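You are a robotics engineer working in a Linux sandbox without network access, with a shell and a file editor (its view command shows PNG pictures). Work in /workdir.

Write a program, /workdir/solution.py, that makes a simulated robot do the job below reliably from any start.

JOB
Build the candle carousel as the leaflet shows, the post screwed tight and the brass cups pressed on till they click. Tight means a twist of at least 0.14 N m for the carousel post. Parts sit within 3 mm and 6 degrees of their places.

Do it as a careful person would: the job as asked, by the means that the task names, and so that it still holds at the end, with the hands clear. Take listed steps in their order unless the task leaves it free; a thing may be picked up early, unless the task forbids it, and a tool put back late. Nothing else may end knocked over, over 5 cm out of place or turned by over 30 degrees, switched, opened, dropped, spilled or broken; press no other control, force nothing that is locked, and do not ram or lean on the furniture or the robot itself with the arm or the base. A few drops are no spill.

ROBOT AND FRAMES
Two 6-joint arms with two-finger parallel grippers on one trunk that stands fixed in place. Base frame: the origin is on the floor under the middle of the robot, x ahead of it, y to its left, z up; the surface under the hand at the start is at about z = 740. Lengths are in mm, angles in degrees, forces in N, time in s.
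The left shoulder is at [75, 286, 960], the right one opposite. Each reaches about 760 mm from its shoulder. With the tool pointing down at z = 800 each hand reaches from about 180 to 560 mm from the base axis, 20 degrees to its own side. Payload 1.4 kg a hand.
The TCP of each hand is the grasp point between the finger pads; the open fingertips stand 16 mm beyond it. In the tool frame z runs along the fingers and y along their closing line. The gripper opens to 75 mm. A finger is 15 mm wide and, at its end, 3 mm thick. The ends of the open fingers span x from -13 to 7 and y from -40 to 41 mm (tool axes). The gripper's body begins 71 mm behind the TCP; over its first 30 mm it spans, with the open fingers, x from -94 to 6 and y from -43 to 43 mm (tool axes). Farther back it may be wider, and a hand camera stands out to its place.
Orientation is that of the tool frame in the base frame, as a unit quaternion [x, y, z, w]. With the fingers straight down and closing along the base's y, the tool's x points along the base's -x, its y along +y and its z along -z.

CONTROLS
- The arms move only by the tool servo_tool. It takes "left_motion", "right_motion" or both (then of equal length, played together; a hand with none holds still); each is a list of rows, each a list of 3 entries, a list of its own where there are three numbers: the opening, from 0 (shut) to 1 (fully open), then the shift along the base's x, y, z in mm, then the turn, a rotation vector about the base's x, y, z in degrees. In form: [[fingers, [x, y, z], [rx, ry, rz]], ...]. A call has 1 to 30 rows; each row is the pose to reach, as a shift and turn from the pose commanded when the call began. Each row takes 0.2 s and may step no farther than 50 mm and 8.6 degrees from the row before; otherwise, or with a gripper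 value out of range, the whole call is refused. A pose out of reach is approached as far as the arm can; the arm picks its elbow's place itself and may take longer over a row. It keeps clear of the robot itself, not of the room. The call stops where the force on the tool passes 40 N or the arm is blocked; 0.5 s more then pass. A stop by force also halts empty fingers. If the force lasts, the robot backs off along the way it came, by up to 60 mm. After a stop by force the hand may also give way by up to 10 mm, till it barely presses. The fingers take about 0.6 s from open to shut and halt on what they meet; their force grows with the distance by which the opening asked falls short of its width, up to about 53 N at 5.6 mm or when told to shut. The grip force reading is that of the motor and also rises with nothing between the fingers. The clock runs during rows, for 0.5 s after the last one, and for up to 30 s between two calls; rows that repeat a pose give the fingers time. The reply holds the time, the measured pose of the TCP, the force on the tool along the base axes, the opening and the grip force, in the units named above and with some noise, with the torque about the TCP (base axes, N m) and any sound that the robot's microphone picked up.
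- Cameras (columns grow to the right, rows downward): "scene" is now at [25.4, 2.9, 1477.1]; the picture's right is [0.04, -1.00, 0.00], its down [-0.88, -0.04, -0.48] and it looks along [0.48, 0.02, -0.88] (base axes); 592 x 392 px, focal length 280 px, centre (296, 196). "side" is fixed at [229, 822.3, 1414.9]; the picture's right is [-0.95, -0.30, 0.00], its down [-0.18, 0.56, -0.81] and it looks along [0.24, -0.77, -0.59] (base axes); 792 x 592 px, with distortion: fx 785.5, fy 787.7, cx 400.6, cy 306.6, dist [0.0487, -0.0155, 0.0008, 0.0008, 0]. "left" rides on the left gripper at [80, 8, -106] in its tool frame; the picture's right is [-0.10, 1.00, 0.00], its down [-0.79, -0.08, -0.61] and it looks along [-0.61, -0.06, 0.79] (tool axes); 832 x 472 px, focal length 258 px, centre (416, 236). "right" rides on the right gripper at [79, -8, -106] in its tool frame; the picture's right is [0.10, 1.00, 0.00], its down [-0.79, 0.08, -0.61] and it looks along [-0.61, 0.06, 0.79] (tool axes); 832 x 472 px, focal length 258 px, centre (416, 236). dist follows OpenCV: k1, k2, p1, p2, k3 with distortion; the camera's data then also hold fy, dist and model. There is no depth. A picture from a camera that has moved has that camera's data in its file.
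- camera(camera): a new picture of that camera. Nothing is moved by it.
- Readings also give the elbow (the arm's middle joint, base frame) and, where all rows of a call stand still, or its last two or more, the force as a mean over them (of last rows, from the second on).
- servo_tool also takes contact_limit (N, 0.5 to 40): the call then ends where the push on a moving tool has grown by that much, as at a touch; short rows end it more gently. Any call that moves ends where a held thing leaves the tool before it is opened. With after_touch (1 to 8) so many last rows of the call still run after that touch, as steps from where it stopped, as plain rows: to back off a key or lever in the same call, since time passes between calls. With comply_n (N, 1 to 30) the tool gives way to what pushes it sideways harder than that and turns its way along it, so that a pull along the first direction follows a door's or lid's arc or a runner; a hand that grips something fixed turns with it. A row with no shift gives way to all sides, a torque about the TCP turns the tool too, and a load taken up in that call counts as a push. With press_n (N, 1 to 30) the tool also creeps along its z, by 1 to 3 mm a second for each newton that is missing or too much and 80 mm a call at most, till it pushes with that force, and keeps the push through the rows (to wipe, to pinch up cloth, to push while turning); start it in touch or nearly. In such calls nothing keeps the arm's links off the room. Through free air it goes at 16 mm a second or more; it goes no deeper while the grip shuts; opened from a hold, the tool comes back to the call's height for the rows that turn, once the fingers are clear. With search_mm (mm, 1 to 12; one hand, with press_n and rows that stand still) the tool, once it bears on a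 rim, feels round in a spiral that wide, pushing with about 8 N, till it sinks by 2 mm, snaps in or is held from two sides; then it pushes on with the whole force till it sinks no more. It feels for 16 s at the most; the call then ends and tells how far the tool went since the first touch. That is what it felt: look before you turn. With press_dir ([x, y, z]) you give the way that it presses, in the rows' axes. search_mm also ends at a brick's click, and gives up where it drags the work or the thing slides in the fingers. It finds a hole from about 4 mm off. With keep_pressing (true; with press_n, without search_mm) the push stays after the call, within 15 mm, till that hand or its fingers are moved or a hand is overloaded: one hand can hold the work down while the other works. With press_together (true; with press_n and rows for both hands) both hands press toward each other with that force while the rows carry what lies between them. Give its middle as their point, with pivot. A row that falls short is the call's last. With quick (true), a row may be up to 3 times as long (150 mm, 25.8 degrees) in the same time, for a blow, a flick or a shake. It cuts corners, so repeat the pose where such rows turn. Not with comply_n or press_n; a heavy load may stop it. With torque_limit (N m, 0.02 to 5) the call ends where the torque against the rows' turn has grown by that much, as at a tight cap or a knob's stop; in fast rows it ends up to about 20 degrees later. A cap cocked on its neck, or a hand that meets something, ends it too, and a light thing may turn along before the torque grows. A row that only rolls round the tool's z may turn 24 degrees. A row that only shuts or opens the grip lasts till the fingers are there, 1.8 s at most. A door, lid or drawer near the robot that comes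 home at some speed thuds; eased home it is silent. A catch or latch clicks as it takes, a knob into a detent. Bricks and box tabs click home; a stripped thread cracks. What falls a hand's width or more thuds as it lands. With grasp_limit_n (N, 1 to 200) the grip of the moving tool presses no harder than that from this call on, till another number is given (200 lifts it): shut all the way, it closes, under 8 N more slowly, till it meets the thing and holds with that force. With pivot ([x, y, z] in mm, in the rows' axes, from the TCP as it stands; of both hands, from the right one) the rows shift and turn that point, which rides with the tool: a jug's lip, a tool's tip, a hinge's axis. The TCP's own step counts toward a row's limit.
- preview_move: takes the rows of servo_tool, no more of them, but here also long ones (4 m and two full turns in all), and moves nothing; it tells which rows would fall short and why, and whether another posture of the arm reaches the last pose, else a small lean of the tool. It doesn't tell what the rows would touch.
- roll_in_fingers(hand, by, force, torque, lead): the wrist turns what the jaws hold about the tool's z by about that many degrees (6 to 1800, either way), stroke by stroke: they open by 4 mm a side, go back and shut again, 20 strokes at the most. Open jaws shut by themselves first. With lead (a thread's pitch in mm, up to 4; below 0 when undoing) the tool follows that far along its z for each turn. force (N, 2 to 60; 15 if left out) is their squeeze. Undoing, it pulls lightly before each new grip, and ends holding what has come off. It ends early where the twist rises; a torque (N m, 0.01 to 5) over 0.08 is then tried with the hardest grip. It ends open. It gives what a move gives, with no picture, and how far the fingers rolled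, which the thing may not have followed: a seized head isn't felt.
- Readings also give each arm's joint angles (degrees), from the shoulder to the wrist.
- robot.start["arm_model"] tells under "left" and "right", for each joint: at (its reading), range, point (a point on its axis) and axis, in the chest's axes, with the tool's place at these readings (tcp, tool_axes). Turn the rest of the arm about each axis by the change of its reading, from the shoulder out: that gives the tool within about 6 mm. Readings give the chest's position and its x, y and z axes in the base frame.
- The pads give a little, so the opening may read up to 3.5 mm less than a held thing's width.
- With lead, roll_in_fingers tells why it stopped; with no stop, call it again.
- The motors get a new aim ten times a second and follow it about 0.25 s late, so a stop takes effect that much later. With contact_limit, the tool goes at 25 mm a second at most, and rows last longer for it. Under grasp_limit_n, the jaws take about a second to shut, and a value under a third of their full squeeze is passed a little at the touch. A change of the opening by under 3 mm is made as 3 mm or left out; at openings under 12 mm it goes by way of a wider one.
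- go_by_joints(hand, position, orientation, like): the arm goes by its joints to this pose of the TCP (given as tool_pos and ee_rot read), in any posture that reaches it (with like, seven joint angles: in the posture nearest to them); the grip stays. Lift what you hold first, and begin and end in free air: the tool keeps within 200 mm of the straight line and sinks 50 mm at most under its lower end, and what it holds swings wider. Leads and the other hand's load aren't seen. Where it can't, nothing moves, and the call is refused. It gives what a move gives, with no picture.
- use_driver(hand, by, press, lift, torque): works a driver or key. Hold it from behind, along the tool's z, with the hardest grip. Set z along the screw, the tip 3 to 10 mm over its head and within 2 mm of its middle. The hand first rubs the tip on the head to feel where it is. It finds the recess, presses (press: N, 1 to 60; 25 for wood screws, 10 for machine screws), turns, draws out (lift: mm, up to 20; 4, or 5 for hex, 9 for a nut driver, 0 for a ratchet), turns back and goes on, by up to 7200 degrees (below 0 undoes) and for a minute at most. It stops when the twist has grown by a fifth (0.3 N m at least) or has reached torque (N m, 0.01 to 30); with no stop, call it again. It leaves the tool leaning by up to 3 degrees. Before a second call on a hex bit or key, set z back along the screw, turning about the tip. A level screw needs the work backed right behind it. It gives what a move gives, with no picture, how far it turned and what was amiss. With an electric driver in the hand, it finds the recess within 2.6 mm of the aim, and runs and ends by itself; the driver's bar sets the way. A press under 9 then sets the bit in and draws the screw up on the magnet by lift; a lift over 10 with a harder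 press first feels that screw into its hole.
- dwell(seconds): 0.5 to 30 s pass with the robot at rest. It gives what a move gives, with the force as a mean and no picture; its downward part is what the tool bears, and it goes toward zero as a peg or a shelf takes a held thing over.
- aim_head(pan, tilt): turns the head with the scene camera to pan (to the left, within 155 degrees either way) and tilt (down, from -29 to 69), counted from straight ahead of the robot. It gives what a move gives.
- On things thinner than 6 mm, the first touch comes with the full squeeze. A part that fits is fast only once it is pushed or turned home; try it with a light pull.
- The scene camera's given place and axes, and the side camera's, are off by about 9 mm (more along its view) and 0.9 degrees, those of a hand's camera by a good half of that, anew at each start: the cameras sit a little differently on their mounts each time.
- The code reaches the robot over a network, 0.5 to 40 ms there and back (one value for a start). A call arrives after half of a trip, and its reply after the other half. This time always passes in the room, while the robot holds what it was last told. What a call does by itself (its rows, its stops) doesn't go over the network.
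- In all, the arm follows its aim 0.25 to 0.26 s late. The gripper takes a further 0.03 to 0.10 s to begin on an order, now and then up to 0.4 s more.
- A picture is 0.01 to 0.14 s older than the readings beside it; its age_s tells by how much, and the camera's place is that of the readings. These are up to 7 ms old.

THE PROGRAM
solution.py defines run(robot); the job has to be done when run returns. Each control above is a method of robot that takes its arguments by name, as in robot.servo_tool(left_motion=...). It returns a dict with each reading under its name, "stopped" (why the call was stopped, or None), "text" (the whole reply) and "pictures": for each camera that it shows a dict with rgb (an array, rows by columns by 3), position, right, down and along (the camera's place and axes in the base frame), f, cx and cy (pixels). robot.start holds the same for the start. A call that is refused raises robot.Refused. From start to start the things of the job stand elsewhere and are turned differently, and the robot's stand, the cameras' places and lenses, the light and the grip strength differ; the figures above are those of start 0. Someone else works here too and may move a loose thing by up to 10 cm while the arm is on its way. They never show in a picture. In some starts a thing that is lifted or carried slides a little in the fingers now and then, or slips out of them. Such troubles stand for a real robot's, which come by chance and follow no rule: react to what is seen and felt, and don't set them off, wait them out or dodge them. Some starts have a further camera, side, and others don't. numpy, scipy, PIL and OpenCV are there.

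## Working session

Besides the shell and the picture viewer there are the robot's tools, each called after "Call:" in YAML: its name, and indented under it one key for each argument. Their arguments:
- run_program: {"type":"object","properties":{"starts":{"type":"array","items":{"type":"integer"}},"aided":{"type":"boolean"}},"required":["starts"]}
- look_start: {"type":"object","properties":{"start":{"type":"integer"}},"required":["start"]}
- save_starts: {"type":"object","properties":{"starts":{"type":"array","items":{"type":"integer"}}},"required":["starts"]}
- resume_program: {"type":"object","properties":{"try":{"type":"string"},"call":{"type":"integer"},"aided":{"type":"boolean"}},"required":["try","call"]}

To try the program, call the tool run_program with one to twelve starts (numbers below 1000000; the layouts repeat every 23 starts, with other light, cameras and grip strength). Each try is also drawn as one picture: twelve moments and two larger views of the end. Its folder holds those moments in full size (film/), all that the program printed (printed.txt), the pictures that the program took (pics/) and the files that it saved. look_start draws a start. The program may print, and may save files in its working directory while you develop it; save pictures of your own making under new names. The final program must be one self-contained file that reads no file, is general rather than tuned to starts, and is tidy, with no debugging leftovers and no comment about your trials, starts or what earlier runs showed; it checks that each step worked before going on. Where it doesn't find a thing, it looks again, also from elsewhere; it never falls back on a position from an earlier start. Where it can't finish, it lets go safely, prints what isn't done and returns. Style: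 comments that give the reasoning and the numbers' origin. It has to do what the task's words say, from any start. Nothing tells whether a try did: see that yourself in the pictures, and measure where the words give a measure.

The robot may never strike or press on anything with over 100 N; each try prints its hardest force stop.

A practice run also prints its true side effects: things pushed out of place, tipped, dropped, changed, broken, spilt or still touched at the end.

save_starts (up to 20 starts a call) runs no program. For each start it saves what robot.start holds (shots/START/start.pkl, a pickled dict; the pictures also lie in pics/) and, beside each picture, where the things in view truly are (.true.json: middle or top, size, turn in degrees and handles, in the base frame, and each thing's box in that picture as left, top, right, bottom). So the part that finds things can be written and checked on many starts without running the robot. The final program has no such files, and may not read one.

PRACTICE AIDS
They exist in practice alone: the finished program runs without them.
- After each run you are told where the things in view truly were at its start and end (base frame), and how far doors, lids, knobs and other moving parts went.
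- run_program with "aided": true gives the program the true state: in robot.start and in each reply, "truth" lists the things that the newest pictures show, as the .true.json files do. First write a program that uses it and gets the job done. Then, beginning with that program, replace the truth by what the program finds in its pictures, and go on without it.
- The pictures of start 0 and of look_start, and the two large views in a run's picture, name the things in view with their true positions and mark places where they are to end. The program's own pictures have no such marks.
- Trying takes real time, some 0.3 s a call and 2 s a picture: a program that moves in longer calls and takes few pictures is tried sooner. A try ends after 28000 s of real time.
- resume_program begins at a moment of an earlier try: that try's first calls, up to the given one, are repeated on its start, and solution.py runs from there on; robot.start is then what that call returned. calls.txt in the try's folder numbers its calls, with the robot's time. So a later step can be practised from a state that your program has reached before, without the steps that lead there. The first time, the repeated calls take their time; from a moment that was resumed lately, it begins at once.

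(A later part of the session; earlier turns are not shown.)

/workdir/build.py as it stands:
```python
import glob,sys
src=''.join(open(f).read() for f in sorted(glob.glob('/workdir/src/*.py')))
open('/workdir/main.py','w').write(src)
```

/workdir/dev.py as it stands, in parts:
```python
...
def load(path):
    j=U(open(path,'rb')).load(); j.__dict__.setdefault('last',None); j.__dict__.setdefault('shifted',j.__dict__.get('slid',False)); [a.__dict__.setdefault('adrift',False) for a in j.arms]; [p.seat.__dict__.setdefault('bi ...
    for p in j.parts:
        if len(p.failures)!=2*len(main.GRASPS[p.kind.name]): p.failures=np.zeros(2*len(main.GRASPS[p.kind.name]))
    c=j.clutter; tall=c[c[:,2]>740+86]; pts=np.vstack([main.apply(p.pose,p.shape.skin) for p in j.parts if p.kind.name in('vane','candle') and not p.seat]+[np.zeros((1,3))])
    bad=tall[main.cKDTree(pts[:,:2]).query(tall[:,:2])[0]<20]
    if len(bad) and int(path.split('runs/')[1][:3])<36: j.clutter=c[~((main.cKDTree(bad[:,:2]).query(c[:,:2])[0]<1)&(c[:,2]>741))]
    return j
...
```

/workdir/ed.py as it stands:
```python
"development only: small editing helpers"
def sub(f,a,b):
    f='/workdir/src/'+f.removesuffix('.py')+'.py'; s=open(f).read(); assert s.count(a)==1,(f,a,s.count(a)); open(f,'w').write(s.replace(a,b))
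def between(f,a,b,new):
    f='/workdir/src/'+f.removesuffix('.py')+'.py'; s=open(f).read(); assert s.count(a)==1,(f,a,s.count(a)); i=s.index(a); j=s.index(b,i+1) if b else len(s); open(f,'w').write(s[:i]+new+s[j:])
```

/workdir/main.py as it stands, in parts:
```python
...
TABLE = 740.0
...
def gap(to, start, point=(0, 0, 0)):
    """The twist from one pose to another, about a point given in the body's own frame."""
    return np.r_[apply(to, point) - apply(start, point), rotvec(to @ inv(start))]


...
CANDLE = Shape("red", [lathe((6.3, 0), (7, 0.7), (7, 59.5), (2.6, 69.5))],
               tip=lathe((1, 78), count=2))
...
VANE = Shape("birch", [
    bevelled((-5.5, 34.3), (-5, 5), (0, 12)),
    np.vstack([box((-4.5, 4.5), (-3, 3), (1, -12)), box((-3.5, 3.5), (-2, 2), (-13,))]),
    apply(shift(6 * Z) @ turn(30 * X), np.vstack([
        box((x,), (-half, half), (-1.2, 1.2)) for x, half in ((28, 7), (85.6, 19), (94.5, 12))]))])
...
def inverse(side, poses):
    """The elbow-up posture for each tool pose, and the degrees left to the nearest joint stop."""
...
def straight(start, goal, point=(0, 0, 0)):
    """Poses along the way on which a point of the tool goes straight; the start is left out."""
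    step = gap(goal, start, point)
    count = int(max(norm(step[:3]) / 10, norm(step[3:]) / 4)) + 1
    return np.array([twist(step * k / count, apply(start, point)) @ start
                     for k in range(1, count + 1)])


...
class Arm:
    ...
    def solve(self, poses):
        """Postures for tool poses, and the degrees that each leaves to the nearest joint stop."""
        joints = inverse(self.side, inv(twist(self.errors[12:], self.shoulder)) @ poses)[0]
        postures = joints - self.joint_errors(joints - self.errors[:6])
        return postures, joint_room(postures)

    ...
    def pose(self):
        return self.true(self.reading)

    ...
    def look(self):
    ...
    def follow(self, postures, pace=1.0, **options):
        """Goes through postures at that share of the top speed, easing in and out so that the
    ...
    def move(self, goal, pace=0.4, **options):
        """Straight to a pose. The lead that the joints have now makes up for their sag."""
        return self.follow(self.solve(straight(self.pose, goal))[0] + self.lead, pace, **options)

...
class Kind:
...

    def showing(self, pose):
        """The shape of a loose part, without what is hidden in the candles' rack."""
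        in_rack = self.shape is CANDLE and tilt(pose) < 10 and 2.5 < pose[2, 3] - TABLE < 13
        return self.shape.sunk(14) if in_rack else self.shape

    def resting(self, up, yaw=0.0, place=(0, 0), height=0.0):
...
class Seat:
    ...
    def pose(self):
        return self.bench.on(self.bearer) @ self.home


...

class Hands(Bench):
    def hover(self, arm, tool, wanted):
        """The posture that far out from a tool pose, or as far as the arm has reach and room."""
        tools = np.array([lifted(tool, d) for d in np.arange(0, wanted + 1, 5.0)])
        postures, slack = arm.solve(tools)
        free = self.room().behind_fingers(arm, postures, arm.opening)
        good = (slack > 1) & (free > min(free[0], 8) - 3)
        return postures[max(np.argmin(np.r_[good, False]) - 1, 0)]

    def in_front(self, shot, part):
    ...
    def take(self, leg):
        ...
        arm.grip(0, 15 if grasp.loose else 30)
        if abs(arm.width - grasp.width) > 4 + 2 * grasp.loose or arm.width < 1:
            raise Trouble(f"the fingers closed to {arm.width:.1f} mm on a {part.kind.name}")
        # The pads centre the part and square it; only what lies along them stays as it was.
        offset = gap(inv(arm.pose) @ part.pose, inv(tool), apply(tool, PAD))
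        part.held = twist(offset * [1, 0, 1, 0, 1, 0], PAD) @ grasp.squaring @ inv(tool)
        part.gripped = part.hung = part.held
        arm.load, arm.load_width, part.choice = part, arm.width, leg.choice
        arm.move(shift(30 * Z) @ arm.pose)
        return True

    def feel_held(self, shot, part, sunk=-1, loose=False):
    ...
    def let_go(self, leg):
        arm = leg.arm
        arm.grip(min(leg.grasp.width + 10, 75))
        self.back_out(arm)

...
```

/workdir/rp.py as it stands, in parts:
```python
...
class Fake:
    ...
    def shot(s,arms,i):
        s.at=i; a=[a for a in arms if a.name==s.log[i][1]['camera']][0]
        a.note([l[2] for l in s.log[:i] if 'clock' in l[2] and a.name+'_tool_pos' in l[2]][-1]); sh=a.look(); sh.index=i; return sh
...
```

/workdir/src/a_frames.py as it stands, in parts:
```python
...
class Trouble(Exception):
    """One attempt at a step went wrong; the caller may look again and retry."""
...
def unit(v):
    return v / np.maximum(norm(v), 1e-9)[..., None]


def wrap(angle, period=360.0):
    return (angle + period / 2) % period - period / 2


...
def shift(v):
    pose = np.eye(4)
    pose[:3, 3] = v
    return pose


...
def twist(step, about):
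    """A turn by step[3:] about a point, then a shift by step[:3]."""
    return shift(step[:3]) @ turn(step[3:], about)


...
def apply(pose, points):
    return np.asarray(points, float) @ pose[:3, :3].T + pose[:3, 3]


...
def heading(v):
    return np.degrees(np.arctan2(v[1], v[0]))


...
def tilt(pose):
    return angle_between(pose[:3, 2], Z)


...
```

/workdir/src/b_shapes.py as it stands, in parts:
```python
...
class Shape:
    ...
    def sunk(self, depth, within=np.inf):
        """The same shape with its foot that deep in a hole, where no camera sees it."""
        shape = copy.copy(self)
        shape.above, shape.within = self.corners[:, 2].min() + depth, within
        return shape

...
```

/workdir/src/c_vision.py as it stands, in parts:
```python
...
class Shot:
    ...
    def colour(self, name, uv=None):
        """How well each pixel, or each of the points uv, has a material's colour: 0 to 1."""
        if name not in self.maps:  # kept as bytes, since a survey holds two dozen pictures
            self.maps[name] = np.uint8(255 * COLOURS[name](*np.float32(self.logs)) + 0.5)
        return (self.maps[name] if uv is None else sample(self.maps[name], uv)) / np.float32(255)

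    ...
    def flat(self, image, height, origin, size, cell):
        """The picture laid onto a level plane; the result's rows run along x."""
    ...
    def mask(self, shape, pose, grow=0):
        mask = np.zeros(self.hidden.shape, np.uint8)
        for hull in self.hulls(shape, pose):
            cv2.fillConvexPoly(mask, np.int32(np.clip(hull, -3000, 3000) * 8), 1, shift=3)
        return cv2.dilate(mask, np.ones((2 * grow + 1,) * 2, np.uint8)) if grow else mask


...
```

View /workdir/runs/045_start47/film.png

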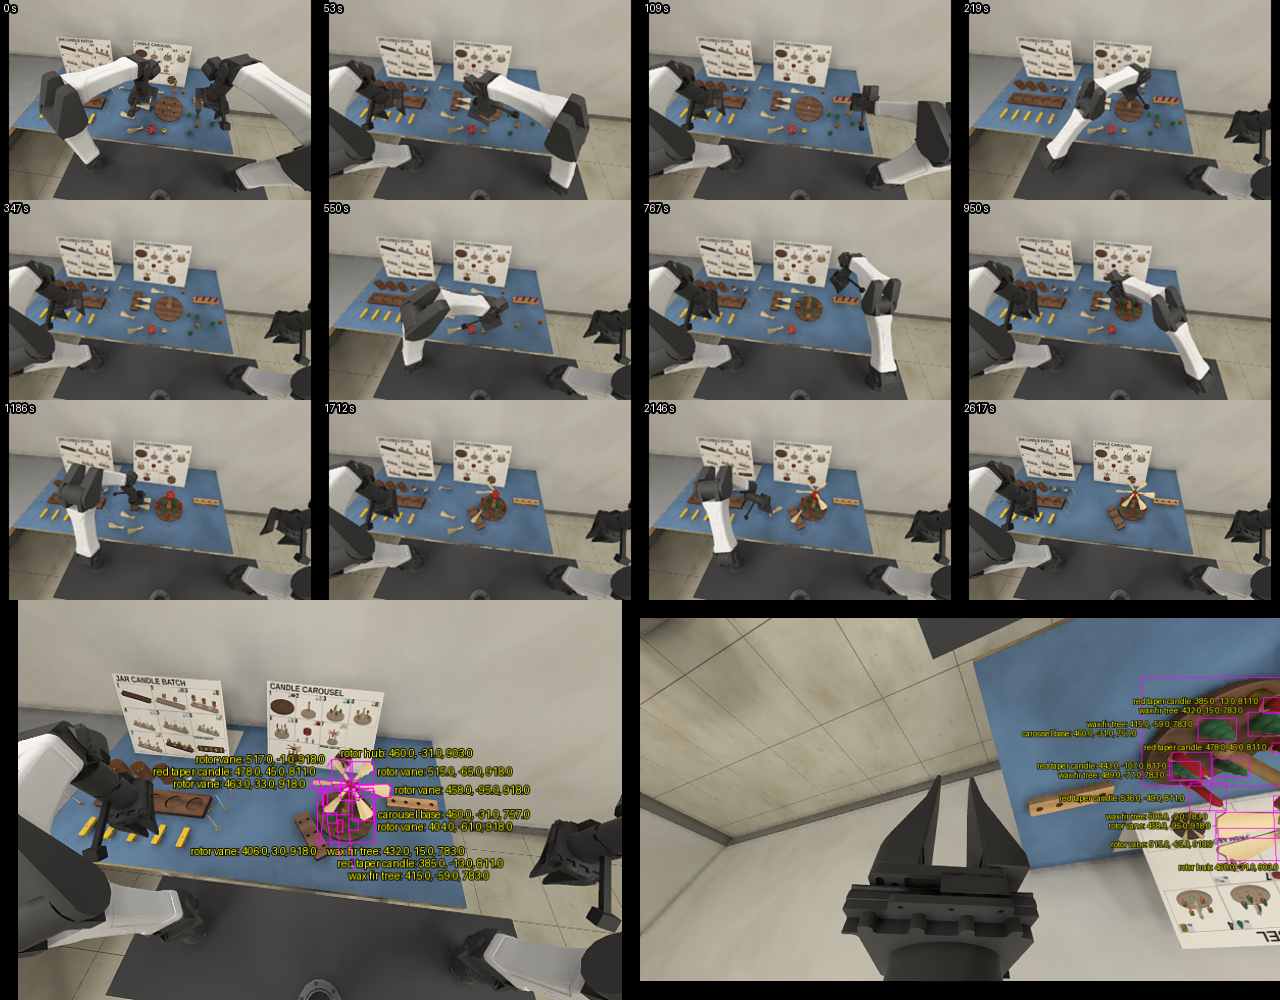

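```bash
cd /workdir && export OMP_NUM_THREADS=1 OPENBLAS_NUM_THREADS=1 && python see.py 45 47 630 635 642 646 648 650 h=200 z=0.9 c=3 raw=1
```

```text
(no output)
```

View /workdir/v/a.png

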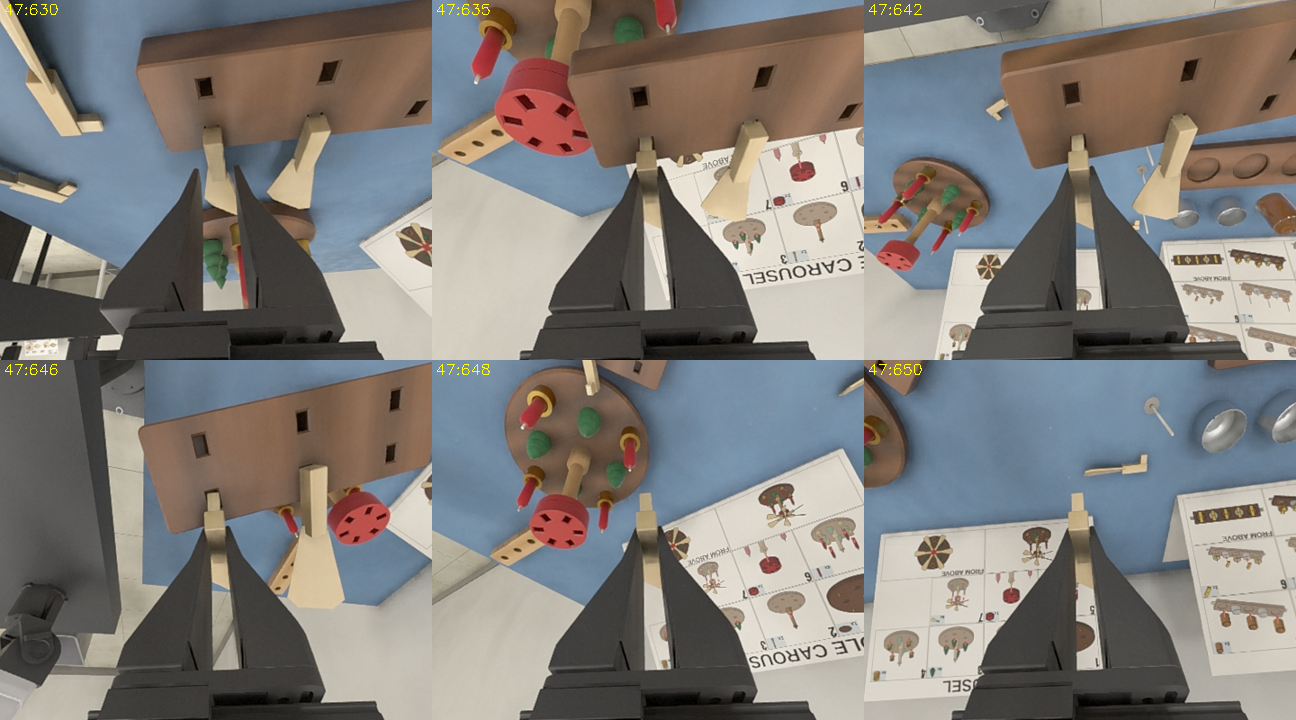

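```bash
cd /workdir && export OMP_NUM_THREADS=1 OPENBLAS_NUM_THREADS=1 && cat > lf.py <<'EOF'
"development only: how straight are lifts out of racks"
from off import *
import pickle,re,sys
def rd(r,n):
    p=shift(r[n+'_tool_pos']); p[:3,:3]=Rotation.from_quat(r[n+'_ee_rot']).as_matrix(); return p
for d in sorted(glob.glob('runs/04[3-5]_*/dev.pkl')):
    L=[x for x in pickle.load(open(d,'rb'))['log'] if x[1]=='servo_tool']; out=[]
    for a,b,c in zip(L,L[1:],L[2:]):
        if b[2].get('grasp_limit_n') in (15,30):
            n='left' if 'left_motion' in b[2] else 'right'; w=b[3][n+'_gripper_width']; z=b[3][n+'_tool_pos'][2]
            if 8<w<11.9 and z>772:
                g=gap(rd(c[3],n),rd(b[3],n)); g0=gap(rd(b[3],n),rd(a[3],n)); q=inverse(1 if n=='left' else -1,rd(b[3],n))[0]
                ax=rd(b[3],n)[:3,1]; al=np.cross(Z,ax)
                out.append('%d%s d%.0f,%.0f,%.0f r%.1f,%.1f (%.1f,%.1f) e%.0f'%(b[0],n[0],g[:3]@al,g[:3]@ax,g[2],g[3:]@al,g[3:]@ax,g0[3:]@al,g0[3:]@ax,q[2]))
    print(d[5:16],' | '.join(out))
EOF
python lf.py
```

```text
044_start41 604l d1,0,22 r0.4,0.1 (0.1,-0.1) e67 | 711l d3,-11,21 r-0.5,0.8 (0.1,-0.5) e64 | 866l d-1,-1,25 r-0.6,-0.1 (-0.1,0.1) e90 | 953l d-1,-11,21 r-0.8,-0.2 (0.2,0.0) e76
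044_start43 636l d-1,2,24 r-0.5,0.0 (-0.3,0.3) e75 | 743l d-1,2,26 r-0.7,-0.1 (-0.2,-0.1) e92 | 796r d3,-12,22 r0.2,0.7 (-0.1,-0.2) e63 | 842l d-0,-0,23 r0.4,0.0 (0.2,-0.1) e78
044_start44 670l d1,0,26 r0.5,0.0 (0.1,-0.1) e92 | 711l d-1,-0,24 r-0.4,-0.1 (-0.0,0.0) e71 | 781l d1,-1,25 r0.5,0.0 (0.1,0.3) e89 | 884l d2,14,23 r0.6,0.2 (-0.2,-0.1) e88
044_start45 
044_start61 794l d1,-2,26 r0.4,0.1 (0.0,0.3) e120 | 932l d-0,2,26 r-0.5,-0.2 (-0.1,-0.1) e102 | 948l d1,-15,23 r0.0,0.4 (0.0,-0.0) e88 | 983l d0,12,25 r0.4,-0.1 (-0.0,0.2) e119 | 1002r d1,-9,19 r-0.9,0.1 (0.1,0.1) e64
044_start62 588l d1,-18,28 r0.1,0.1 (0.1,-0.3) e74 | 671l d0,-3,24 r0.9,0.2 (-0.1,0.0) e49 | 716l d1,2,22 r0.9,0.1 (0.4,0.1) e46
045_start46 845l d1,-11,22 r-0.6,0.1 (0.2,-0.1) e64 | 918l d0,-13,22 r-0.6,0.1 (0.0,-0.3) e68 | 1139l d-0,13,22 r0.3,-0.0 (0.1,0.2) e75
045_start47 632l d2,-8,21 r1.7,0.4 (0.2,0.0) e107 | 863l d2,-14,23 r-0.4,0.3 (0.2,-0.5) e57 | 1007l d2,5,25 r-0.2,0.8 (-0.0,0.1) e116
045_start48 1145l d2,-6,27 r-0.1,0.9 (-0.1,-0.1) e38
045_start49 529l d1,-5,25 r0.7,0.3 (-0.1,-0.1) e116 | 603l d1,-2,25 r0.4,0.1 (0.0,-0.0) e102 | 832r d0,-18,27 r0.0,0.1 (0.2,0.1) e87
045_start50 831l d1,-0,24 r0.6,0.1 (0.3,-0.2) e93 | 870l d0,-12,21 r-0.7,0.4 (0.1,0.1) e73 | 932l d0,-14,22 r-0.4,0.3 (0.1,0.0) e70 | 996l d0,-13,22 r-0.7,0.0 (-0.0,0.1) e71 | 1239l d1,-11,20 r-0.7,0.4 (0.2,-0.2) e87
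045_start51 671l d-1,1,25 r-0.4,-0.2 (-0.1,0.1) e103
045_start52 888l d2,-3,24 r0.9,0.3 (0.0,-0.3) e83 | 1068r d-0,-13,24 r-0.4,-0.2 (0.1,0.1) e103
045_start53 857l d2,-14,23 r-0.2,0.6 (-0.1,0.1) e60
045_start54 756l d1,-3,24 r0.9,0.2 (-0.1,-0.1) e76 | 822l d1,-2,25 r0.7,0.1 (-0.0,0.0) e79 | 896l d1,-1,25 r0.4,0.1 (-0.2,-0.2) e59
045_start55 609l d1,-11,20 r-0.8,0.2 (0.3,-0.2) e80 | 747l d-0,-13,22 r-0.3,0.2 (0.0,-0.3) e81 | 837l d-1,-11,19 r-0.7,0.3 (0.4,-0.1) e79 | 920l d0,-14,23 r-0.5,0.3 (0.3,-0.1) e82
```

```bash
cd /workdir && export OMP_NUM_THREADS=1 OPENBLAS_NUM_THREADS=1 && cat > lf.py <<'EOF'
"development only: how straight are lifts"
from off import *
import pickle,re,sys
def rd(r,n):
    p=shift(r[n+'_tool_pos']); p[:3,:3]=Rotation.from_quat(r[n+'_ee_rot']).as_matrix(); return p
for d in sys.argv[1:]:
    L=[x for x in pickle.load(open(d+'/dev.pkl','rb'))['log'] if x[1]=='servo_tool']
    for a,b,c in zip(L,L[1:],L[2:]):
        if b[2].get('grasp_limit_n') in (15,30):
            n='left' if 'left_motion' in b[2] else 'right'; w=b[3][n+'_gripper_width']; z=b[3][n+'_tool_pos'][2]; sd=1 if n=='left' else -1
            P,Q=rd(b[3],n),rd(c[3],n); g=gap(Q,P); q=inverse(sd,P)[0]; rad=unit((P[:3,3]-[60,300*sd,0])*[1,1,0]); tan=np.cross(Z,rad)
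            row=c[2][n+'_motion'][-1]; want=inverse(sd,twist(np.r_[row[1],row[2]],P[:3,3])@P)[0]-q
            print(b[0],n[0],'w%.0f z%.0f'%(w,z),'rad %.0f tan %.0f up %.0f'%(g[:3]@rad,g[:3]@tan,g[2]),'closing %.0f'%wrap(heading(P[:3,1])-heading(rad),180),'want',want,'miss',inverse(sd,Q)[0]-q-want,'F',np.array(b[3][n+'_contact_force']))
EOF
python lf.py runs/045_start47 runs/045_start55 | cut -c1-200
```

```text
57 r w19 z834 rad -4 tan -0 up 17 closing 84 want [-0.  -1.2 -4.5  5.8 -0.  -0. ] miss [0.  0.9 0.5 0.1 0.1 0. ] F [0.5 0.  0.2]
72 r w18 z834 rad -1 tan -0 up 26 closing 88 want [-0.  -2.8 -3.5  6.3 -0.  -0. ] miss [-0.   0.6  0.2 -0.3 -0.  -0.1] F [0.6 0.1 0.6]
173 r w28 z765 rad -2 tan -0 up 28 closing -89 want [-0.  -4.2 -1.5  5.7  0.  -0. ] miss [-0.   0.2  0.4 -0.4  0.  -0. ] F [1.7 0.5 1. ]
194 l w28 z773 rad -3 tan -0 up 22 closing 12 want [-0.1 -2.8 -1.7  4.5  0.  -0.1] miss [ 0.   0.4  1.1 -1.   0.   0.1] F [-1.5  2.3  0.8]
224 r w28 z766 rad -2 tan -1 up 26 closing -87 want [-0.  -3.3 -1.6  4.9  0.  -0. ] miss [-0.1  0.5  0.2 -0.2 -0.1 -0. ] F [ 0.5 -0.3  0.5]
246 l w28 z773 rad -2 tan 1 up 21 closing 86 want [-0.1 -1.9 -3.1  5.  -0.  -0.1] miss [-0.   0.6  0.7 -0.7 -0.1 -0.1] F [-1.1  0.8  0.3]
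274 l w24 z764 rad -3 tan 1 up 25 closing 85 want [-0.1 -4.1 -1.7  5.7 -0.  -0.1] miss [ 0.   0.6  0.4 -0.5  0.1  0. ] F [-0.9  0.8  0.7]
298 r w24 z758 rad -3 tan 0 up 26 closing 88 want [ 0.  -4.5 -1.6  6.1  0.   0. ] miss [ 0.1  0.6  0.4 -0.4  0.  -0. ] F [-0.2 -0.2  0.3]
326 r w24 z758 rad -4 tan -0 up 26 closing -84 want [-0.  -4.9 -1.6  6.6 -0.  -0. ] miss [ 0.   0.3  0.8 -0.5  0.1  0. ] F [0.1 0.4 1.2]
352 r w24 z756 rad -5 tan -0 up 18 closing -84 want [-0.  -2.7 -1.8  4.5 -0.  -0. ] miss [-0.   1.1  0.2  0.1 -0.   0. ] F [-0.2  0.1  0.4]
405 r w13 z780 rad -2 tan -1 up 24 closing -53 want [-0.  -1.6 -3.8  5.4 -0.  -0. ] miss [-0.1  0.4  0.6 -0.3  0.  -0. ] F [1.6 0.8 1.7]
429 r w13 z778 rad -2 tan -0 up 24 closing -46 want [-0.  -1.9 -3.2  5.2 -0.  -0. ] miss [ 0.   0.3  0.8 -0.5  0.1 -0. ] F [1.4 0.2 1.5]
456 r w13 z778 rad -2 tan -1 up 24 closing 33 want [-0.  -2.4 -2.7  5.1 -0.  -0. ] miss [-0.1  0.5  0.4 -0.3 -0.1 -0. ] F [-0.3  0.9  1.5]
550 r w13 z776 rad -3 tan 0 up 24 closing 90 want [ 0.  -3.4 -1.8  5.3  0.   0. ] miss [ 0.   0.1  1.  -0.7 -0.  -0.2] F [-0.5  0.   1.3]
589 r w55 z768 rad -5 tan -1 up 23 closing -87 want [-0.1 -3.3 -1.8  5.2 -0.  -0.1] miss [ 0.   0.4  1.  -0.6  0.1  0. ] F [1.4 2.5 0.4]
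616 l w12 z768 rad -6 tan -2 up 20 closing 16 want [-0.  -3.2 -1.1  4.3 -0.  -0. ] miss [0.1 0.7 0.6 0.4 0.1 0.1] F [-2.5  0.3  1.1]
632 l w9 z782 rad -8 tan -1 up 21 closing 15 want [-0.  -3.6 -2.2  5.8 -0.  -0. ] miss [ 0.1  0.8  1.  -0.1  0.1  0. ] F [1.3 1.1 2.3]
687 r w9 z770 rad -3 tan -2 up 23 closing -81 want [-0.1 -3.1 -1.   4.  -0.  -0.1] miss [-0.   0.6  0.5 -0.4  0.1  0.1] F [ 0.1 -0.4 -0.1]
738 l w11 z759 rad 2 tan -1 up 29 closing -3 want [-0.  -6.1 -1.8  7.9  0.  -0. ] miss [ 0.1  0.4 -0.4 -0.1 -0.3  0.1] F [-1.1  0.7  1. ]
756 r w9 z762 rad -1 tan 1 up 27 closing -69 want [ 0.  -5.1 -0.8  5.9 -0.   0. ] miss [ 0.1  0.4  0.5 -0.8 -0.   0.3] F [-0.1  0.4  0.4]
773 r w9 z759 rad -1 tan 1 up 27 closing 6 want [-0.  -9.6 -0.5 10.1 -0.  -0. ] miss [ 0.3  0.5  0.2 -0.5  0.1  0.1] F [0.2 0.5 0.2]
829 l w11 z761 rad -1 tan 0 up 28 closing 57 want [-0.1 -5.3 -1.8  7.1  0.  -0.1] miss [ 0.1  0.2  0.3 -0.2  0.1  0.1] F [ 1.4 -1.2  0.4]
845 r w11 z762 rad -2 tan 1 up 24 closing 90 want [-0.1 -2.9 -1.7  4.6 -0.  -0.1] miss [ 0.2  0.4  0.6 -0.5 -0.1 -0. ] F [-3.1 -3.9  0.8]
863 l w9 z778 rad -3 tan -0 up 23 closing -40 want [-0.1 -3.6 -0.   3.6 -0.1 -0. ] miss [ 0.1  0.4  0.4 -0.2  0.1  0.1] F [1.1 0.  0. ]
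904 l w11 z759 rad -1 tan 1 up 28 closing -2 want [-0.  -4.6 -1.5  6.1  0.  -0. ] miss [-0.   0.4 -0.   0.1  0.1  0. ] F [ 2.3 -1.1  0.6]
922 r w9 z762 rad -1 tan 0 up 27 closing -69 want [ 0.  -5.1 -0.8  5.9 -0.   0. ] miss [-0.   0.6 -0.  -0.2  0.  -0. ] F [-0.3  0.   0.5]
946 l w11 z760 rad -3 tan -0 up 23 closing -10 want [ 0.  -2.6 -2.   4.7  0.   0. ] miss [-0.   0.5  0.7 -0.5 -0.1  0. ] F [ 2.4 -0.4  1. ]
964 r w11 z762 rad -3 tan -0 up 22 closing -87 want [-0.1 -2.9 -1.7  4.6 -0.  -0.1] miss [ 0.   1.1 -0.3  0.4  0.  -0. ] F [3.3 5.8 1. ]
981 l w9 z763 rad -1 tan -1 up 27 closing 64 want [ 0.  -4.6 -0.6  5.2 -0.   0. ] miss [-0.   0.5  0.3 -0.5 -0.2 -0.1] F [ 0.2 -1.   0.1]
1007 l w9 z784 rad -2 tan 1 up 25 closing -80 want [-0.1 -4.2 -1.9  6.1 -0.  -0.1] miss [-0.   0.7  0.   0.  -0.   0. ] F [-0.1 -0.7 -0.9]
1055 l w9 z759 rad -3 tan 0 up 25 closing 89 want [-0.  -5.2 -1.4  6.6 -0.  -0. ] miss [ 0.1  0.6  0.3 -0.2  0.1 -0. ] F [0.3 0.  0.5]
1071 l w8 z771 rad -1 tan 1 up 27 closing -1 want [-0.  -4.6 -0.2  4.7  0.  -0. ] miss [-0.   0.2  0.5 -0.8  0.  -0. ] F [-1.   0.7  0. ]
1088 l w11 z760 rad -3 tan -0 up 26 closing -11 want [ 0.  -4.6 -1.3  5.9  0.   0. ] miss [-0.   0.4  0.4 -0.3  0.   0. ] F [0.1 0.7 2.7]
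1104 l w9 z760 rad -0 tan 0 up 27 closing -82 want [-0.1 -7.3 -0.3  7.5 -0.  -0.1] miss [-0.1  0.4  0.2 -0.6 -0.4  0.1] F [-0.7  0.1  0.3]
57 r w18 z834 rad -2 tan -0 up 25 closing 84 want [-0.  -0.8 -5.4  6.2 -0.  -0. ] miss [ 0.   0.3  0.4 -0.1  0.1  0. ] F [ 1.4  0.4 -0.6]
74 r w18 z838 rad -2 tan 1 up 26 closing 87 want [-0.  -2.9 -3.5  6.4 -0.  -0. ] miss [ 0.2  0.5  0.3 -0.1  0.1  0.1] F [ 0.3  0.9 -0.4]
179 l w28 z776 rad -1 tan 0 up 26 closing -87 want [-0.1 -2.  -3.1  5.1  0.  -0.1] miss [ 0.1  0.3  0.4 -0.4  0.2  0.1] F [-0.4  1.6 -0.2]
209 r w28 z768 rad -3 tan -0 up 26 closing 85 want [-0.  -3.9 -1.6  5.5  0.  -0. ] miss [-0.1  0.4  0.5 -0.4 -0.1 -0.1] F [0.4 0.4 0.7]
230 r w28 z766 rad -1 tan 0 up 28 closing 84 want [-0.  -5.  -1.7  6.7  0.  -0. ] miss [-0.   0.3  0.2 -0.3 -0.1 -0.1] F [ 0.4 -0.5  0.8]
255 r w28 z766 rad -3 tan 0 up 22 closing -48 want [-0.  -2.4 -2.4  4.8 -0.  -0. ] miss [ 0.   0.5  0.8 -0.7 -0.1 -0.1] F [-1.6 -1.8 -0.3]
274 l w28 z770 rad -2 tan 1 up 26 closing 88 want [-0.1 -3.2 -2.   5.2  0.  -0.1] miss [ 0.   0.3  0.6 -0.5  0.1 -0.1] F [-0.4 -0.3  0.8]
296 r w24 z760 rad -3 tan -1 up 26 closing -85 want [-0.  -4.8 -1.7  6.5 -0.  -0. ] miss [-0.1  0.5  0.6 -0.6  0.  -0.2] F [ 0.2 -1.1  0.7]
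320 r w24 z760 rad -4 tan -0 up 22 closing 42 want [-0.  -2.3 -2.5  4.8 -0.  -0. ] miss [-0.   0.5  0.8 -0.3 -0.1 -0. ] F [-0.8  0.2  0.8]
346 r w23 z759 rad -0 tan -0 up 29 closing 30 want [ 0.  -7.3 -2.3  9.6  0.   0. ] miss [-0.1  0.3  0.1 -0.1  0.   0.1] F [1.2 0.2 0.1]
372 r w24 z760 rad -4 tan 1 up 20 closing -79 want [-0.  -1.7 -3.5  5.2 -0.  -0. ] miss [ 0.1  0.2  1.6 -0.9  0.1  0.1] F [0.1 1.  0.8]
402 r w13 z795 rad -3 tan -0 up 24 closing 83 want [-0.  -3.3 -2.5  5.7 -0.  -0. ] miss [-0.   0.8  0.2 -0.  -0.  -0. ] F [ 0.5 -0.1  1.8]
428 r w13 z781 rad -2 tan -1 up 25 closing -87 want [-0.  -3.5 -2.1  5.6 -0.  -0. ] miss [-0.1  0.4  0.6 -0.5 -0.   0. ] F [ 0.7 -0.2  1.5]
451 r w13 z780 rad -1 tan -0 up 25 closing -41 want [-0.  -3.3 -2.1  5.5 -0.  -0. ] miss [-0.   0.6  0.3 -0.4  0.  -0.1] F [-0.5  0.4  0.4]
475 r w13 z778 rad -2 tan 0 up 25 closing 85 want [-0.  -3.4 -2.   5.5 -0.  -0. ] miss [ 0.   0.5  0.5 -0.7 -0.1 -0.1] F [ 0.1 -0.8 -0.5]
504 l w55 z772 rad -3 tan -0 up 25 closing -78 want [-0.  -4.1 -1.9  6.  -0.  -0. ] miss [ 0.   0.4  0.5 -0.2  0.   0.1] F [ 0.1 -0.1 -0.4]
532 r w15 z759 rad -3 tan -0 up 22 closing -32 want [-0.  -3.4 -0.2  3.7 -0.  -0. ] miss [-0.   0.6  0.2 -0.1  0.  -0.1] F [-1.8 -0.2  0.1]
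552 r w9 z771 rad -1 tan -1 up 28 closing 28 want [-0.  -3.6 -0.5  4.1  0.  -0. ] miss [-0.1  0.4 -0.  -0.1 -0.  -0.1] F [0.7 0.3 0.2]
574 l w11 z756 rad -0 tan 1 up 27 closing -61 want [-0.  -4.8 -1.2  6.1  0.  -0. ] miss [-0.1  0.6 -0.1 -0.   0.2 -0.1] F [-1.5 -0.7  0.8]
590 r w11 z764 rad -3 tan -0 up 21 closing 71 want [-0.1 -2.7 -1.9  4.6 -0.  -0.1] miss [ 0.   0.9  0.2 -0.2  0.  -0. ] F [0.  0.4 0.8]
609 l w9 z788 rad -3 tan -0 up 20 closing -24 want [-0.1 -3.6 -0.8  4.4 -0.  -0. ] miss [0.1 0.8 0.3 0.  0.3 0.2] F [-0.1  0.9  1.3]
640 r w11 z763 rad -1 tan 0 up 24 closing -67 want [-0.1 -3.  -1.7  4.7 -0.  -0.1] miss [ 0.1  0.8  0.1 -0.4  0.1 -0. ] F [2.4 4.2 0.3]
656 r w11 z761 rad -1 tan 1 up 26 closing -18 want [ 0.  -4.4 -1.6  6.   0.   0. ] miss [ 0.2  1.  -0.2 -0.1  0.   0.2] F [0.5 0.5 1.5]
674 r w9 z765 rad -3 tan -0 up 27 closing -87 want [-0.1 -5.8 -0.8  6.6 -0.  -0.1] miss [ 0.1  0.5  0.2 -0.1 -0.   0.4] F [-0.4  0.1  0.1]
708 l w11 z762 rad -2 tan -1 up 27 closing 24 want [ 0.1 -6.4 -2.1  8.5 -0.   0. ] miss [ 0.1  0.2  0.5 -0.4 -0.   0. ] F [ 1.1 -0.5  0.3]
726 r w11 z762 rad -3 tan -0 up 23 closing 69 want [-0.1 -2.4 -2.3  4.7 -0.  -0.1] miss [-0.   0.5  0.5 -0.4 -0.1  0. ] F [0.9 0.3 0.4]
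747 l w9 z788 rad -2 tan 1 up 22 closing -22 want [-0.1 -3.6 -0.8  4.4 -0.  -0. ] miss [-0.1  0.5  0.6 -0.7 -0.1 -0.1] F [0.  0.  0.5]
803 l w12 z752 rad 3 tan -0 up 20 closing 66 want [ 0.  -3.3 -0.7  3.9 -0.   0. ] miss [-0.   1.  -0.1 -1.6  0.  -0.1] F [-1.7 -0.9  3.1]
819 r w11 z763 rad -4 tan -1 up 23 closing 70 want [-0.1 -2.5 -2.2  4.6 -0.  -0.1] miss [-0.1  0.6  0.3  0.1 -0.1 -0. ] F [2.1 4.7 1.3]
837 l w9 z789 rad -2 tan 2 up 19 closing -25 want [-0.1 -3.5 -0.8  4.4 -0.  -0. ] miss [-0.2  1.  -0.   0.1 -0.   0.1] F [0.2 1.  0.4]
880 l w11 z767 rad -3 tan 0 up 19 closing -2 want [ 0.  -1.9 -3.2  5.1  0.   0. ] miss [-0.   1.3 -0.4  0.4 -0.   0.1] F [-2.7 -0.9  0.1]
900 r w11 z758 rad -0 tan -1 up 28 closing -6 want [-0.1 -6.8 -2.   8.8 -0.  -0.1] miss [-0.4  0.   0.3 -0.4 -0.2 -0.4] F [ 0.2 -1.7 -0.6]
920 l w9 z786 rad -3 tan 0 up 23 closing -21 want [-0.1 -3.7 -0.6  4.4 -0.  -0. ] miss [-0.   0.5  0.2  0.1 -0.1 -0.1] F [ 0.  -0.9  0.5]
```

```bash
cd /workdir && cat > e1.py <<'EOF'
from ed import *
sub('f_parts','''    def showing(self, pose):
        """The shape of a loose part, without what is hidden in the candles' rack."""
        in_rack = self.shape is CANDLE and tilt(pose) < 10 and 2.5 < pose[2, 3] - TABLE < 13
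        return self.shape.sunk(14) if in_rack else self.shape
''','''    def in_rack(self, pose):
        foot = apply(pose, self.shape.corners)[:, 2].min() - TABLE
        return self.shape in (CANDLE, VANE) and tilt(pose) < 10 and 2.5 < foot < 16

    def showing(self, pose):
        """The shape of a loose part, without what is hidden in the candles' rack."""
        return CANDLE.sunk(14) if self.round and self.in_rack(pose) else self.shape
''')
sub('j_handle','''        arm.move(shift(30 * Z) @ arm.pose)
        return True
''','''        self.lift(leg)
        return True

    def lift(self, leg):
        """A part may wedge in its rack and take it along; then both are put back."""
        arm, start, lead = leg.arm, leg.arm.pose, leg.arm.lead
        if not leg.part.kind.in_rack(leg.part.pose):
            arm.move(shift(30 * Z) @ start)
            return
        shots = []
        for step in (22, 16):
            arm.move(shift(step * Z) @ arm.pose)
            shots.append(arm.look())
        if rack_follows(leg.part, *shots):
            arm.follow(arm.solve(straight(arm.pose, start))[0] + lead, 0.15)
            self.let_go(leg)
            raise Trouble(f"the rack came along with a {leg.part.kind.name}")
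''')
sub('j_handle','''class Hands(Bench):
''','''def rack_follows(part, low, high):
    """Whether the wood round a lifted part has kept its place in the picture, not on the table."""
    def wood(shot, view):
        seen = shot.hidden + shot.mask(part.shape, shot.tool @ part.held, 4) == 0
        layers = np.dstack([np.maximum(shot.colour("brown"), shot.colour("beech")), seen])
        return view.flat(layers, TABLE + 20, part.pose[:2, 3] - 60, (120, 120), 1)

    maps = np.array([wood(low, low), wood(high, low), wood(high, high)])
    follows, stays = (np.abs(maps[1:] - maps[0])[..., 0] * maps[..., 1].min(0)).sum((1, 2))
    return follows < 0.7 * stays


class Hands(Bench):
''')
EOF
python e1.py; python build.py; g(){ grep "^$2 " runs/045_start$1/trace.txt | tail -1 | cut -c1-${3:-1500}; echo; }; g 46 415; g 47 445; g 50 504; g 48 220 1800
```

```text
415 candle r 5 =2.2 6s w12.9 -3.1,0.0,40.2' 2.9,1.8,49.7' -3.2,-1.9,17.8' [ -1.0,-2.5,14.7 -1.5,-1.8,14.8 -1.7,-1.2,14.2 -1.8,-0.8,15.1' -1.0,-2.0,14.5 -1.6,-1.0,14.6 -1.5,-1.0,14.6 -1.5,-1.0,14.9' -0.6,-2.2,14.7 -1.8,-1.0,14.9 -0.8,-2.4,14.5 ] -0.8,-2.4,14.5 -1.0,-2.5,15.3 -3.1,-3.0,24.6' 0.9,1.7,22.8' [ 0.3,-0.2,15.6 0.5,-0.6,15.2 -0.6,0.7,15.0 0.1,-0.5,15.6' 0.1,-1.0,15.2 -1.2,0.2,15.2 0.4,-1.6,15.2 0.1,-0.3,15.7' 0.3,-1.2,15.5 -1.3,0.8,15.4 0.1,-0.7,15.7 ] 0.1,-0.7,15.7 -1.5,-1.4,15.6 -0.3,-1.6,29.9' 2.6,-0.3,26.1' [ -0.5,-1.5,14.5 -0.9,-1.2,13.9 -0.4,-1.8,14.0 -0.7,-1.4,14.5' -1.3,-1.4,13.8 -1.2,-1.7,13.6 -1.5,-1.4,13.8 -0.8,-1.5,14.4' 0.1,-3.1,14.0 -1.0,-2.0,13.6 -1.3,-2.8,10.8 ] -1.3,-2.8,10.8 -1.1,-3.4,10.8 -2.9,-3.8,27.3' 1.3,1.0,25.2' [ -1.8,-2.4,11.8 -1.4,-3.0,11.7 -2.1,-2.6,10.0 -2.3,-2.6,10.6' -1.0,-4.9,9.8 -1.8,-2.9,7.8 -1.8,-2.5,3.7 -1.8,-2.3,3.5' ] -1.8,-2.3,3.5 -1.8,-2.9,2.4 -2.2,-2.4,2.3 -2.1,-2.4,2.0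 P3 9 -2.1,-2.4,2.0 chk [-0.2 -0.3  0.2] 0.95

445 candle r 5 =3.6 2s w13.0 0.8,0.4,52.4' 0.1,-0.2,45.6' 1.0,4.4,22.4' [ -0.6,1.0,9.0 -1.1,2.2,8.6 0.7,0.5,8.5 1.3,0.7,8.8' -0.3,1.9,8.8 2.2,2.1,8.9 2.0,2.4,8.8 3.7,3.1,8.7' 2.8,3.6,9.4 2.1,4.2,9.7 2.2,1.8,9.6 ] 2.2,1.8,9.6 1.9,2.7,9.8 0.8,-0.4,26.0' 4.0,0.2,27.7' [ -1.3,0.9,11.3 -0.3,1.6,8.6 -0.6,2.1,8.6 1.0,1.6,8.2' 0.2,1.7,8.9 0.3,1.8,8.9 0.1,1.7,9.2 1.0,1.7,8.3' 0.1,2.4,8.1 1.0,1.5,8.6 0.4,2.3,8.1 ] 0.4,2.3,8.1 -0.3,3.6,11.2 -1.7,1.4,21.3' 0.1,2.6,27.1' [ 0.5,3.2,12.2 0.3,2.3,11.0 0.5,3.8,9.6 1.6,4.0,9.9' 0.1,3.8,8.5 -0.2,3.9,8.2 1.1,2.9,8.5 1.1,3.4,8.1' 0.2,3.9,8.2 0.3,3.3,8.1 -1.3,4.9,7.8 ] -1.3,4.9,7.8 -1.6,5.0,8.5 -0.4,1.6,24.9' -1.7,0.5,21.1' [ 0.2,2.2,17.4 -1.0,1.3,14.3 1.4,-0.1,13.0 1.6,-1.0,13.1' -0.2,1.8,11.9 0.9,0.2,9.4 0.2,1.6,8.7 2.4,0.1,8.4' 1.2,0.8,8.2 0.8,1.1,8.6 0.8,1.1,8.4 ] 0.8,1.1,8.4 0.5,0.9,9.1 1.4,1.0,29.2' 2.2,1.8,27.9' [ 1.2,3.8,13.2 1.5,3.5,12.3 2.9,2.9,11.0 1.7,2.4,11.1' 0.6,4.7,10.3 1.2,4.3,9.4 1.6,4.5,6.7 2.7,3.9,6.0' ] 2.7,3.9,6.0 1.6,5.4,2.7 1.8,5.4,0.6 1.8,5.4,0.6 P2 0 1.8,5.4,0.6 chk [-0.4 -0.2 -0.1] 0.89

504 candle r 5 =2.2 13s w13.0 2.8,-4.4,38.4' -0.5,2.0,48.3' -0.7,1.5,22.0' [ 1.8,1.0,16.1 1.9,1.1,16.0 1.9,1.2,15.9 2.5,2.1,16.5' 3.3,1.7,16.5 2.6,2.6,16.2 3.2,1.8,16.1 2.6,2.1,16.4' 3.4,1.7,16.2 2.0,3.8,16.3 3.7,1.7,16.2 ] 3.7,1.7,16.2 2.7,1.5,16.7 0.9,-1.5,22.6' 4.1,-1.1,27.8' [ 1.2,0.2,16.0 1.2,0.5,15.8 1.1,0.7,15.9 0.7,0.0,16.1' 1.1,0.3,15.8 1.1,0.6,16.0 1.2,0.5,16.2 0.8,0.4,16.0' 2.1,-0.6,16.0 1.3,0.6,16.0 1.8,-0.1,15.9 ] 1.8,-0.1,15.9 1.6,-1.1,16.4 -1.7,-1.7,23.9' 0.1,2.6,25.9' [ 4.0,2.2,15.6 3.9,2.6,15.4 4.1,2.4,15.8 5.7,3.2,16.5' 5.9,3.6,16.3 5.8,3.8,16.2 6.4,3.1,16.2 5.8,3.3,16.4' 6.7,3.1,16.2 5.7,4.2,16.2 6.5,3.4,16.4 ] 6.5,3.4,16.4 6.9,3.5,16.9 4.3,2.1,24.2' 3.4,-0.6,27.5' [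 0.4,1.1,15.3 0.5,0.9,15.1 0.3,0.5,15.0 -0.3,1.1,15.4' 0.5,0.3,15.1 -0.6,2.0,14.9 -0.2,1.3,14.8 -0.5,0.8,15.3' 0.7,-1.1,14.5 -0.6,1.0,14.8 -0.2,0.3,14.8 ] -0.2,0.3,14.8 -1.1,0.4,15.9 -3.1,-1.0,24.1' 1.8,1.4,24.7' [ 1.8,0.9,15.8 1.7,1.0,15.9 1.3,1.1,15.8 1.0,1.1,16.1' 2.3,0.2,16.1 1.4,1.5,16.0 2.2,1.4,16.1 1.9,1.8,16.2' 2.9,0.6,16.2 2.3,2.2,15.9 3.0,0.8,16.2 ] 3.0,0.8,16.2 2.7,0.5,16.4 1.1,0.9,29.3' 2.6,0.9,27.4' [ -3.7,-3.2,15.6 -3.4,-3.2,15.6 -3.8,-2.2,15.3 -3.5,-3.6,15.8' -3.1,-2.8,15.5 -3.1,-2.9,15.7 -2.6,-3.1,15.7 -3.0,-3.3,15.8' 0.0,-2.7,8.4 -0.1,-2.2,2.2 -1.0,-0.8,0.4' ] -1.0,-0.8,0.4 -1.0,-0.8,0.4 -1.0,-0.8,0.4 chk [-0.2 -0.2 -0. ] 0.92

220 tree r 2 =5.2 5s w28.1 -0.3,1.9,45.2' -3.2,2.5,38.6' 0.2,2.6,20.4' [ -0.1,-2.3,3.8 0.3,-2.1,2.5 0.8,-1.3,6.2' 0.7,-1.6,6.0 0.9,-1.2,6.2' 0.7,-1.3,5.9 0.5,-0.1,3.5 1.4,-1.1,3.8 0.8,0.1,3.8' 1.5,-2.5,4.4 1.1,-1.5,4.6 0.6,-1.3,4.3 ] 0.6,-1.3,4.3 1.7,-2.9,4.9 0.8,-1.9,18.0' 2.1,0.1,22.7' [ -0.1,-2.1,5.6 0.5,-1.2,5.6 0.2,0.0,4.6 0.7,-0.0,4.5' 0.8,-1.0,3.7 0.9,-1.8,3.0 0.6,-0.3,3.6' 0.0,-1.2,3.7 0.6,-0.2,3.6' 1.0,-2.0,3.3 0.4,-1.2,3.6 1.0,-1.8,3.4 ] 1.0,-1.8,3.4 0.8,-2.6,3.7 -1.1,-1.1,18.9' 0.0,0.9,18.6' [ -0.6,-0.5,8.4 -0.4,0.2,7.3 -0.4,1.6,6.1 0.1,1.8,5.9' 0.2,-1.5,3.6 0.6,-2.3,3.3 -0.3,-0.8,3.6 -0.3,0.6,3.6' 0.2,-1.0,3.7 0.3,-0.4,3.6 0.5,-0.9,3.6 ] 0.5,-0.9,3.6 0.9,-2.9,4.1 0.2,0.3,23.7' 1.0,1.7,21.6' [ 1.1,-3.1,6.5 0.5,-2.4,6.0 1.2,-1.6,5.7 0.8,-0.6,5.7' 1.7,-2.7,5.7 0.8,-2.1,5.4 0.1,-1.2,5.0 0.5,-0.5,4.8' 2.2,-2.8,3.9 0.6,-1.6,3.1 1.2,-2.1,3.0 ] 1.2,-2.1,3.0 1.8,-3.0,3.8 -0.6,-1.4,19.1' 2.7,0.7,22.6' [ -1.8,-0.2,5.8 -1.3,0.0,5.4 -1.3,0.9,4.9 -0.6,1.2,5.1' -0.7,-0.9,4.1 -0.3,-0.2,3.4 0.3,-0.6,3.7 -0.1,0.8,3.5' -0.5,-0.5,3.8 0.1,-0.8,3.4 -0.6,-0.5,3.8 ] -0.6,-0.5,3.8 0.5,-1.5,4.4 -1.1,-0.5,18.8' 0.4,3.1,22.6' [ 0.9,-5.1,7.5 0.6,-5.0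,7.4 0.9,-2.9,7.6 1.1,-2.7,7.3' 1.8,-3.8,7.2 2.2,-1.8,7.4 2.9,-4.0,7.7 2.2,-1.8,7.2' 2.9,-3.8,7.2 2.4,-3.2,7.2 2.1,-2.6,7.2 ] 2.1,-2.6,7.2 2.8,-3.7,7.5 -0.6,-4.5,18.7' TROUBLE a tree does not go into its seat
```

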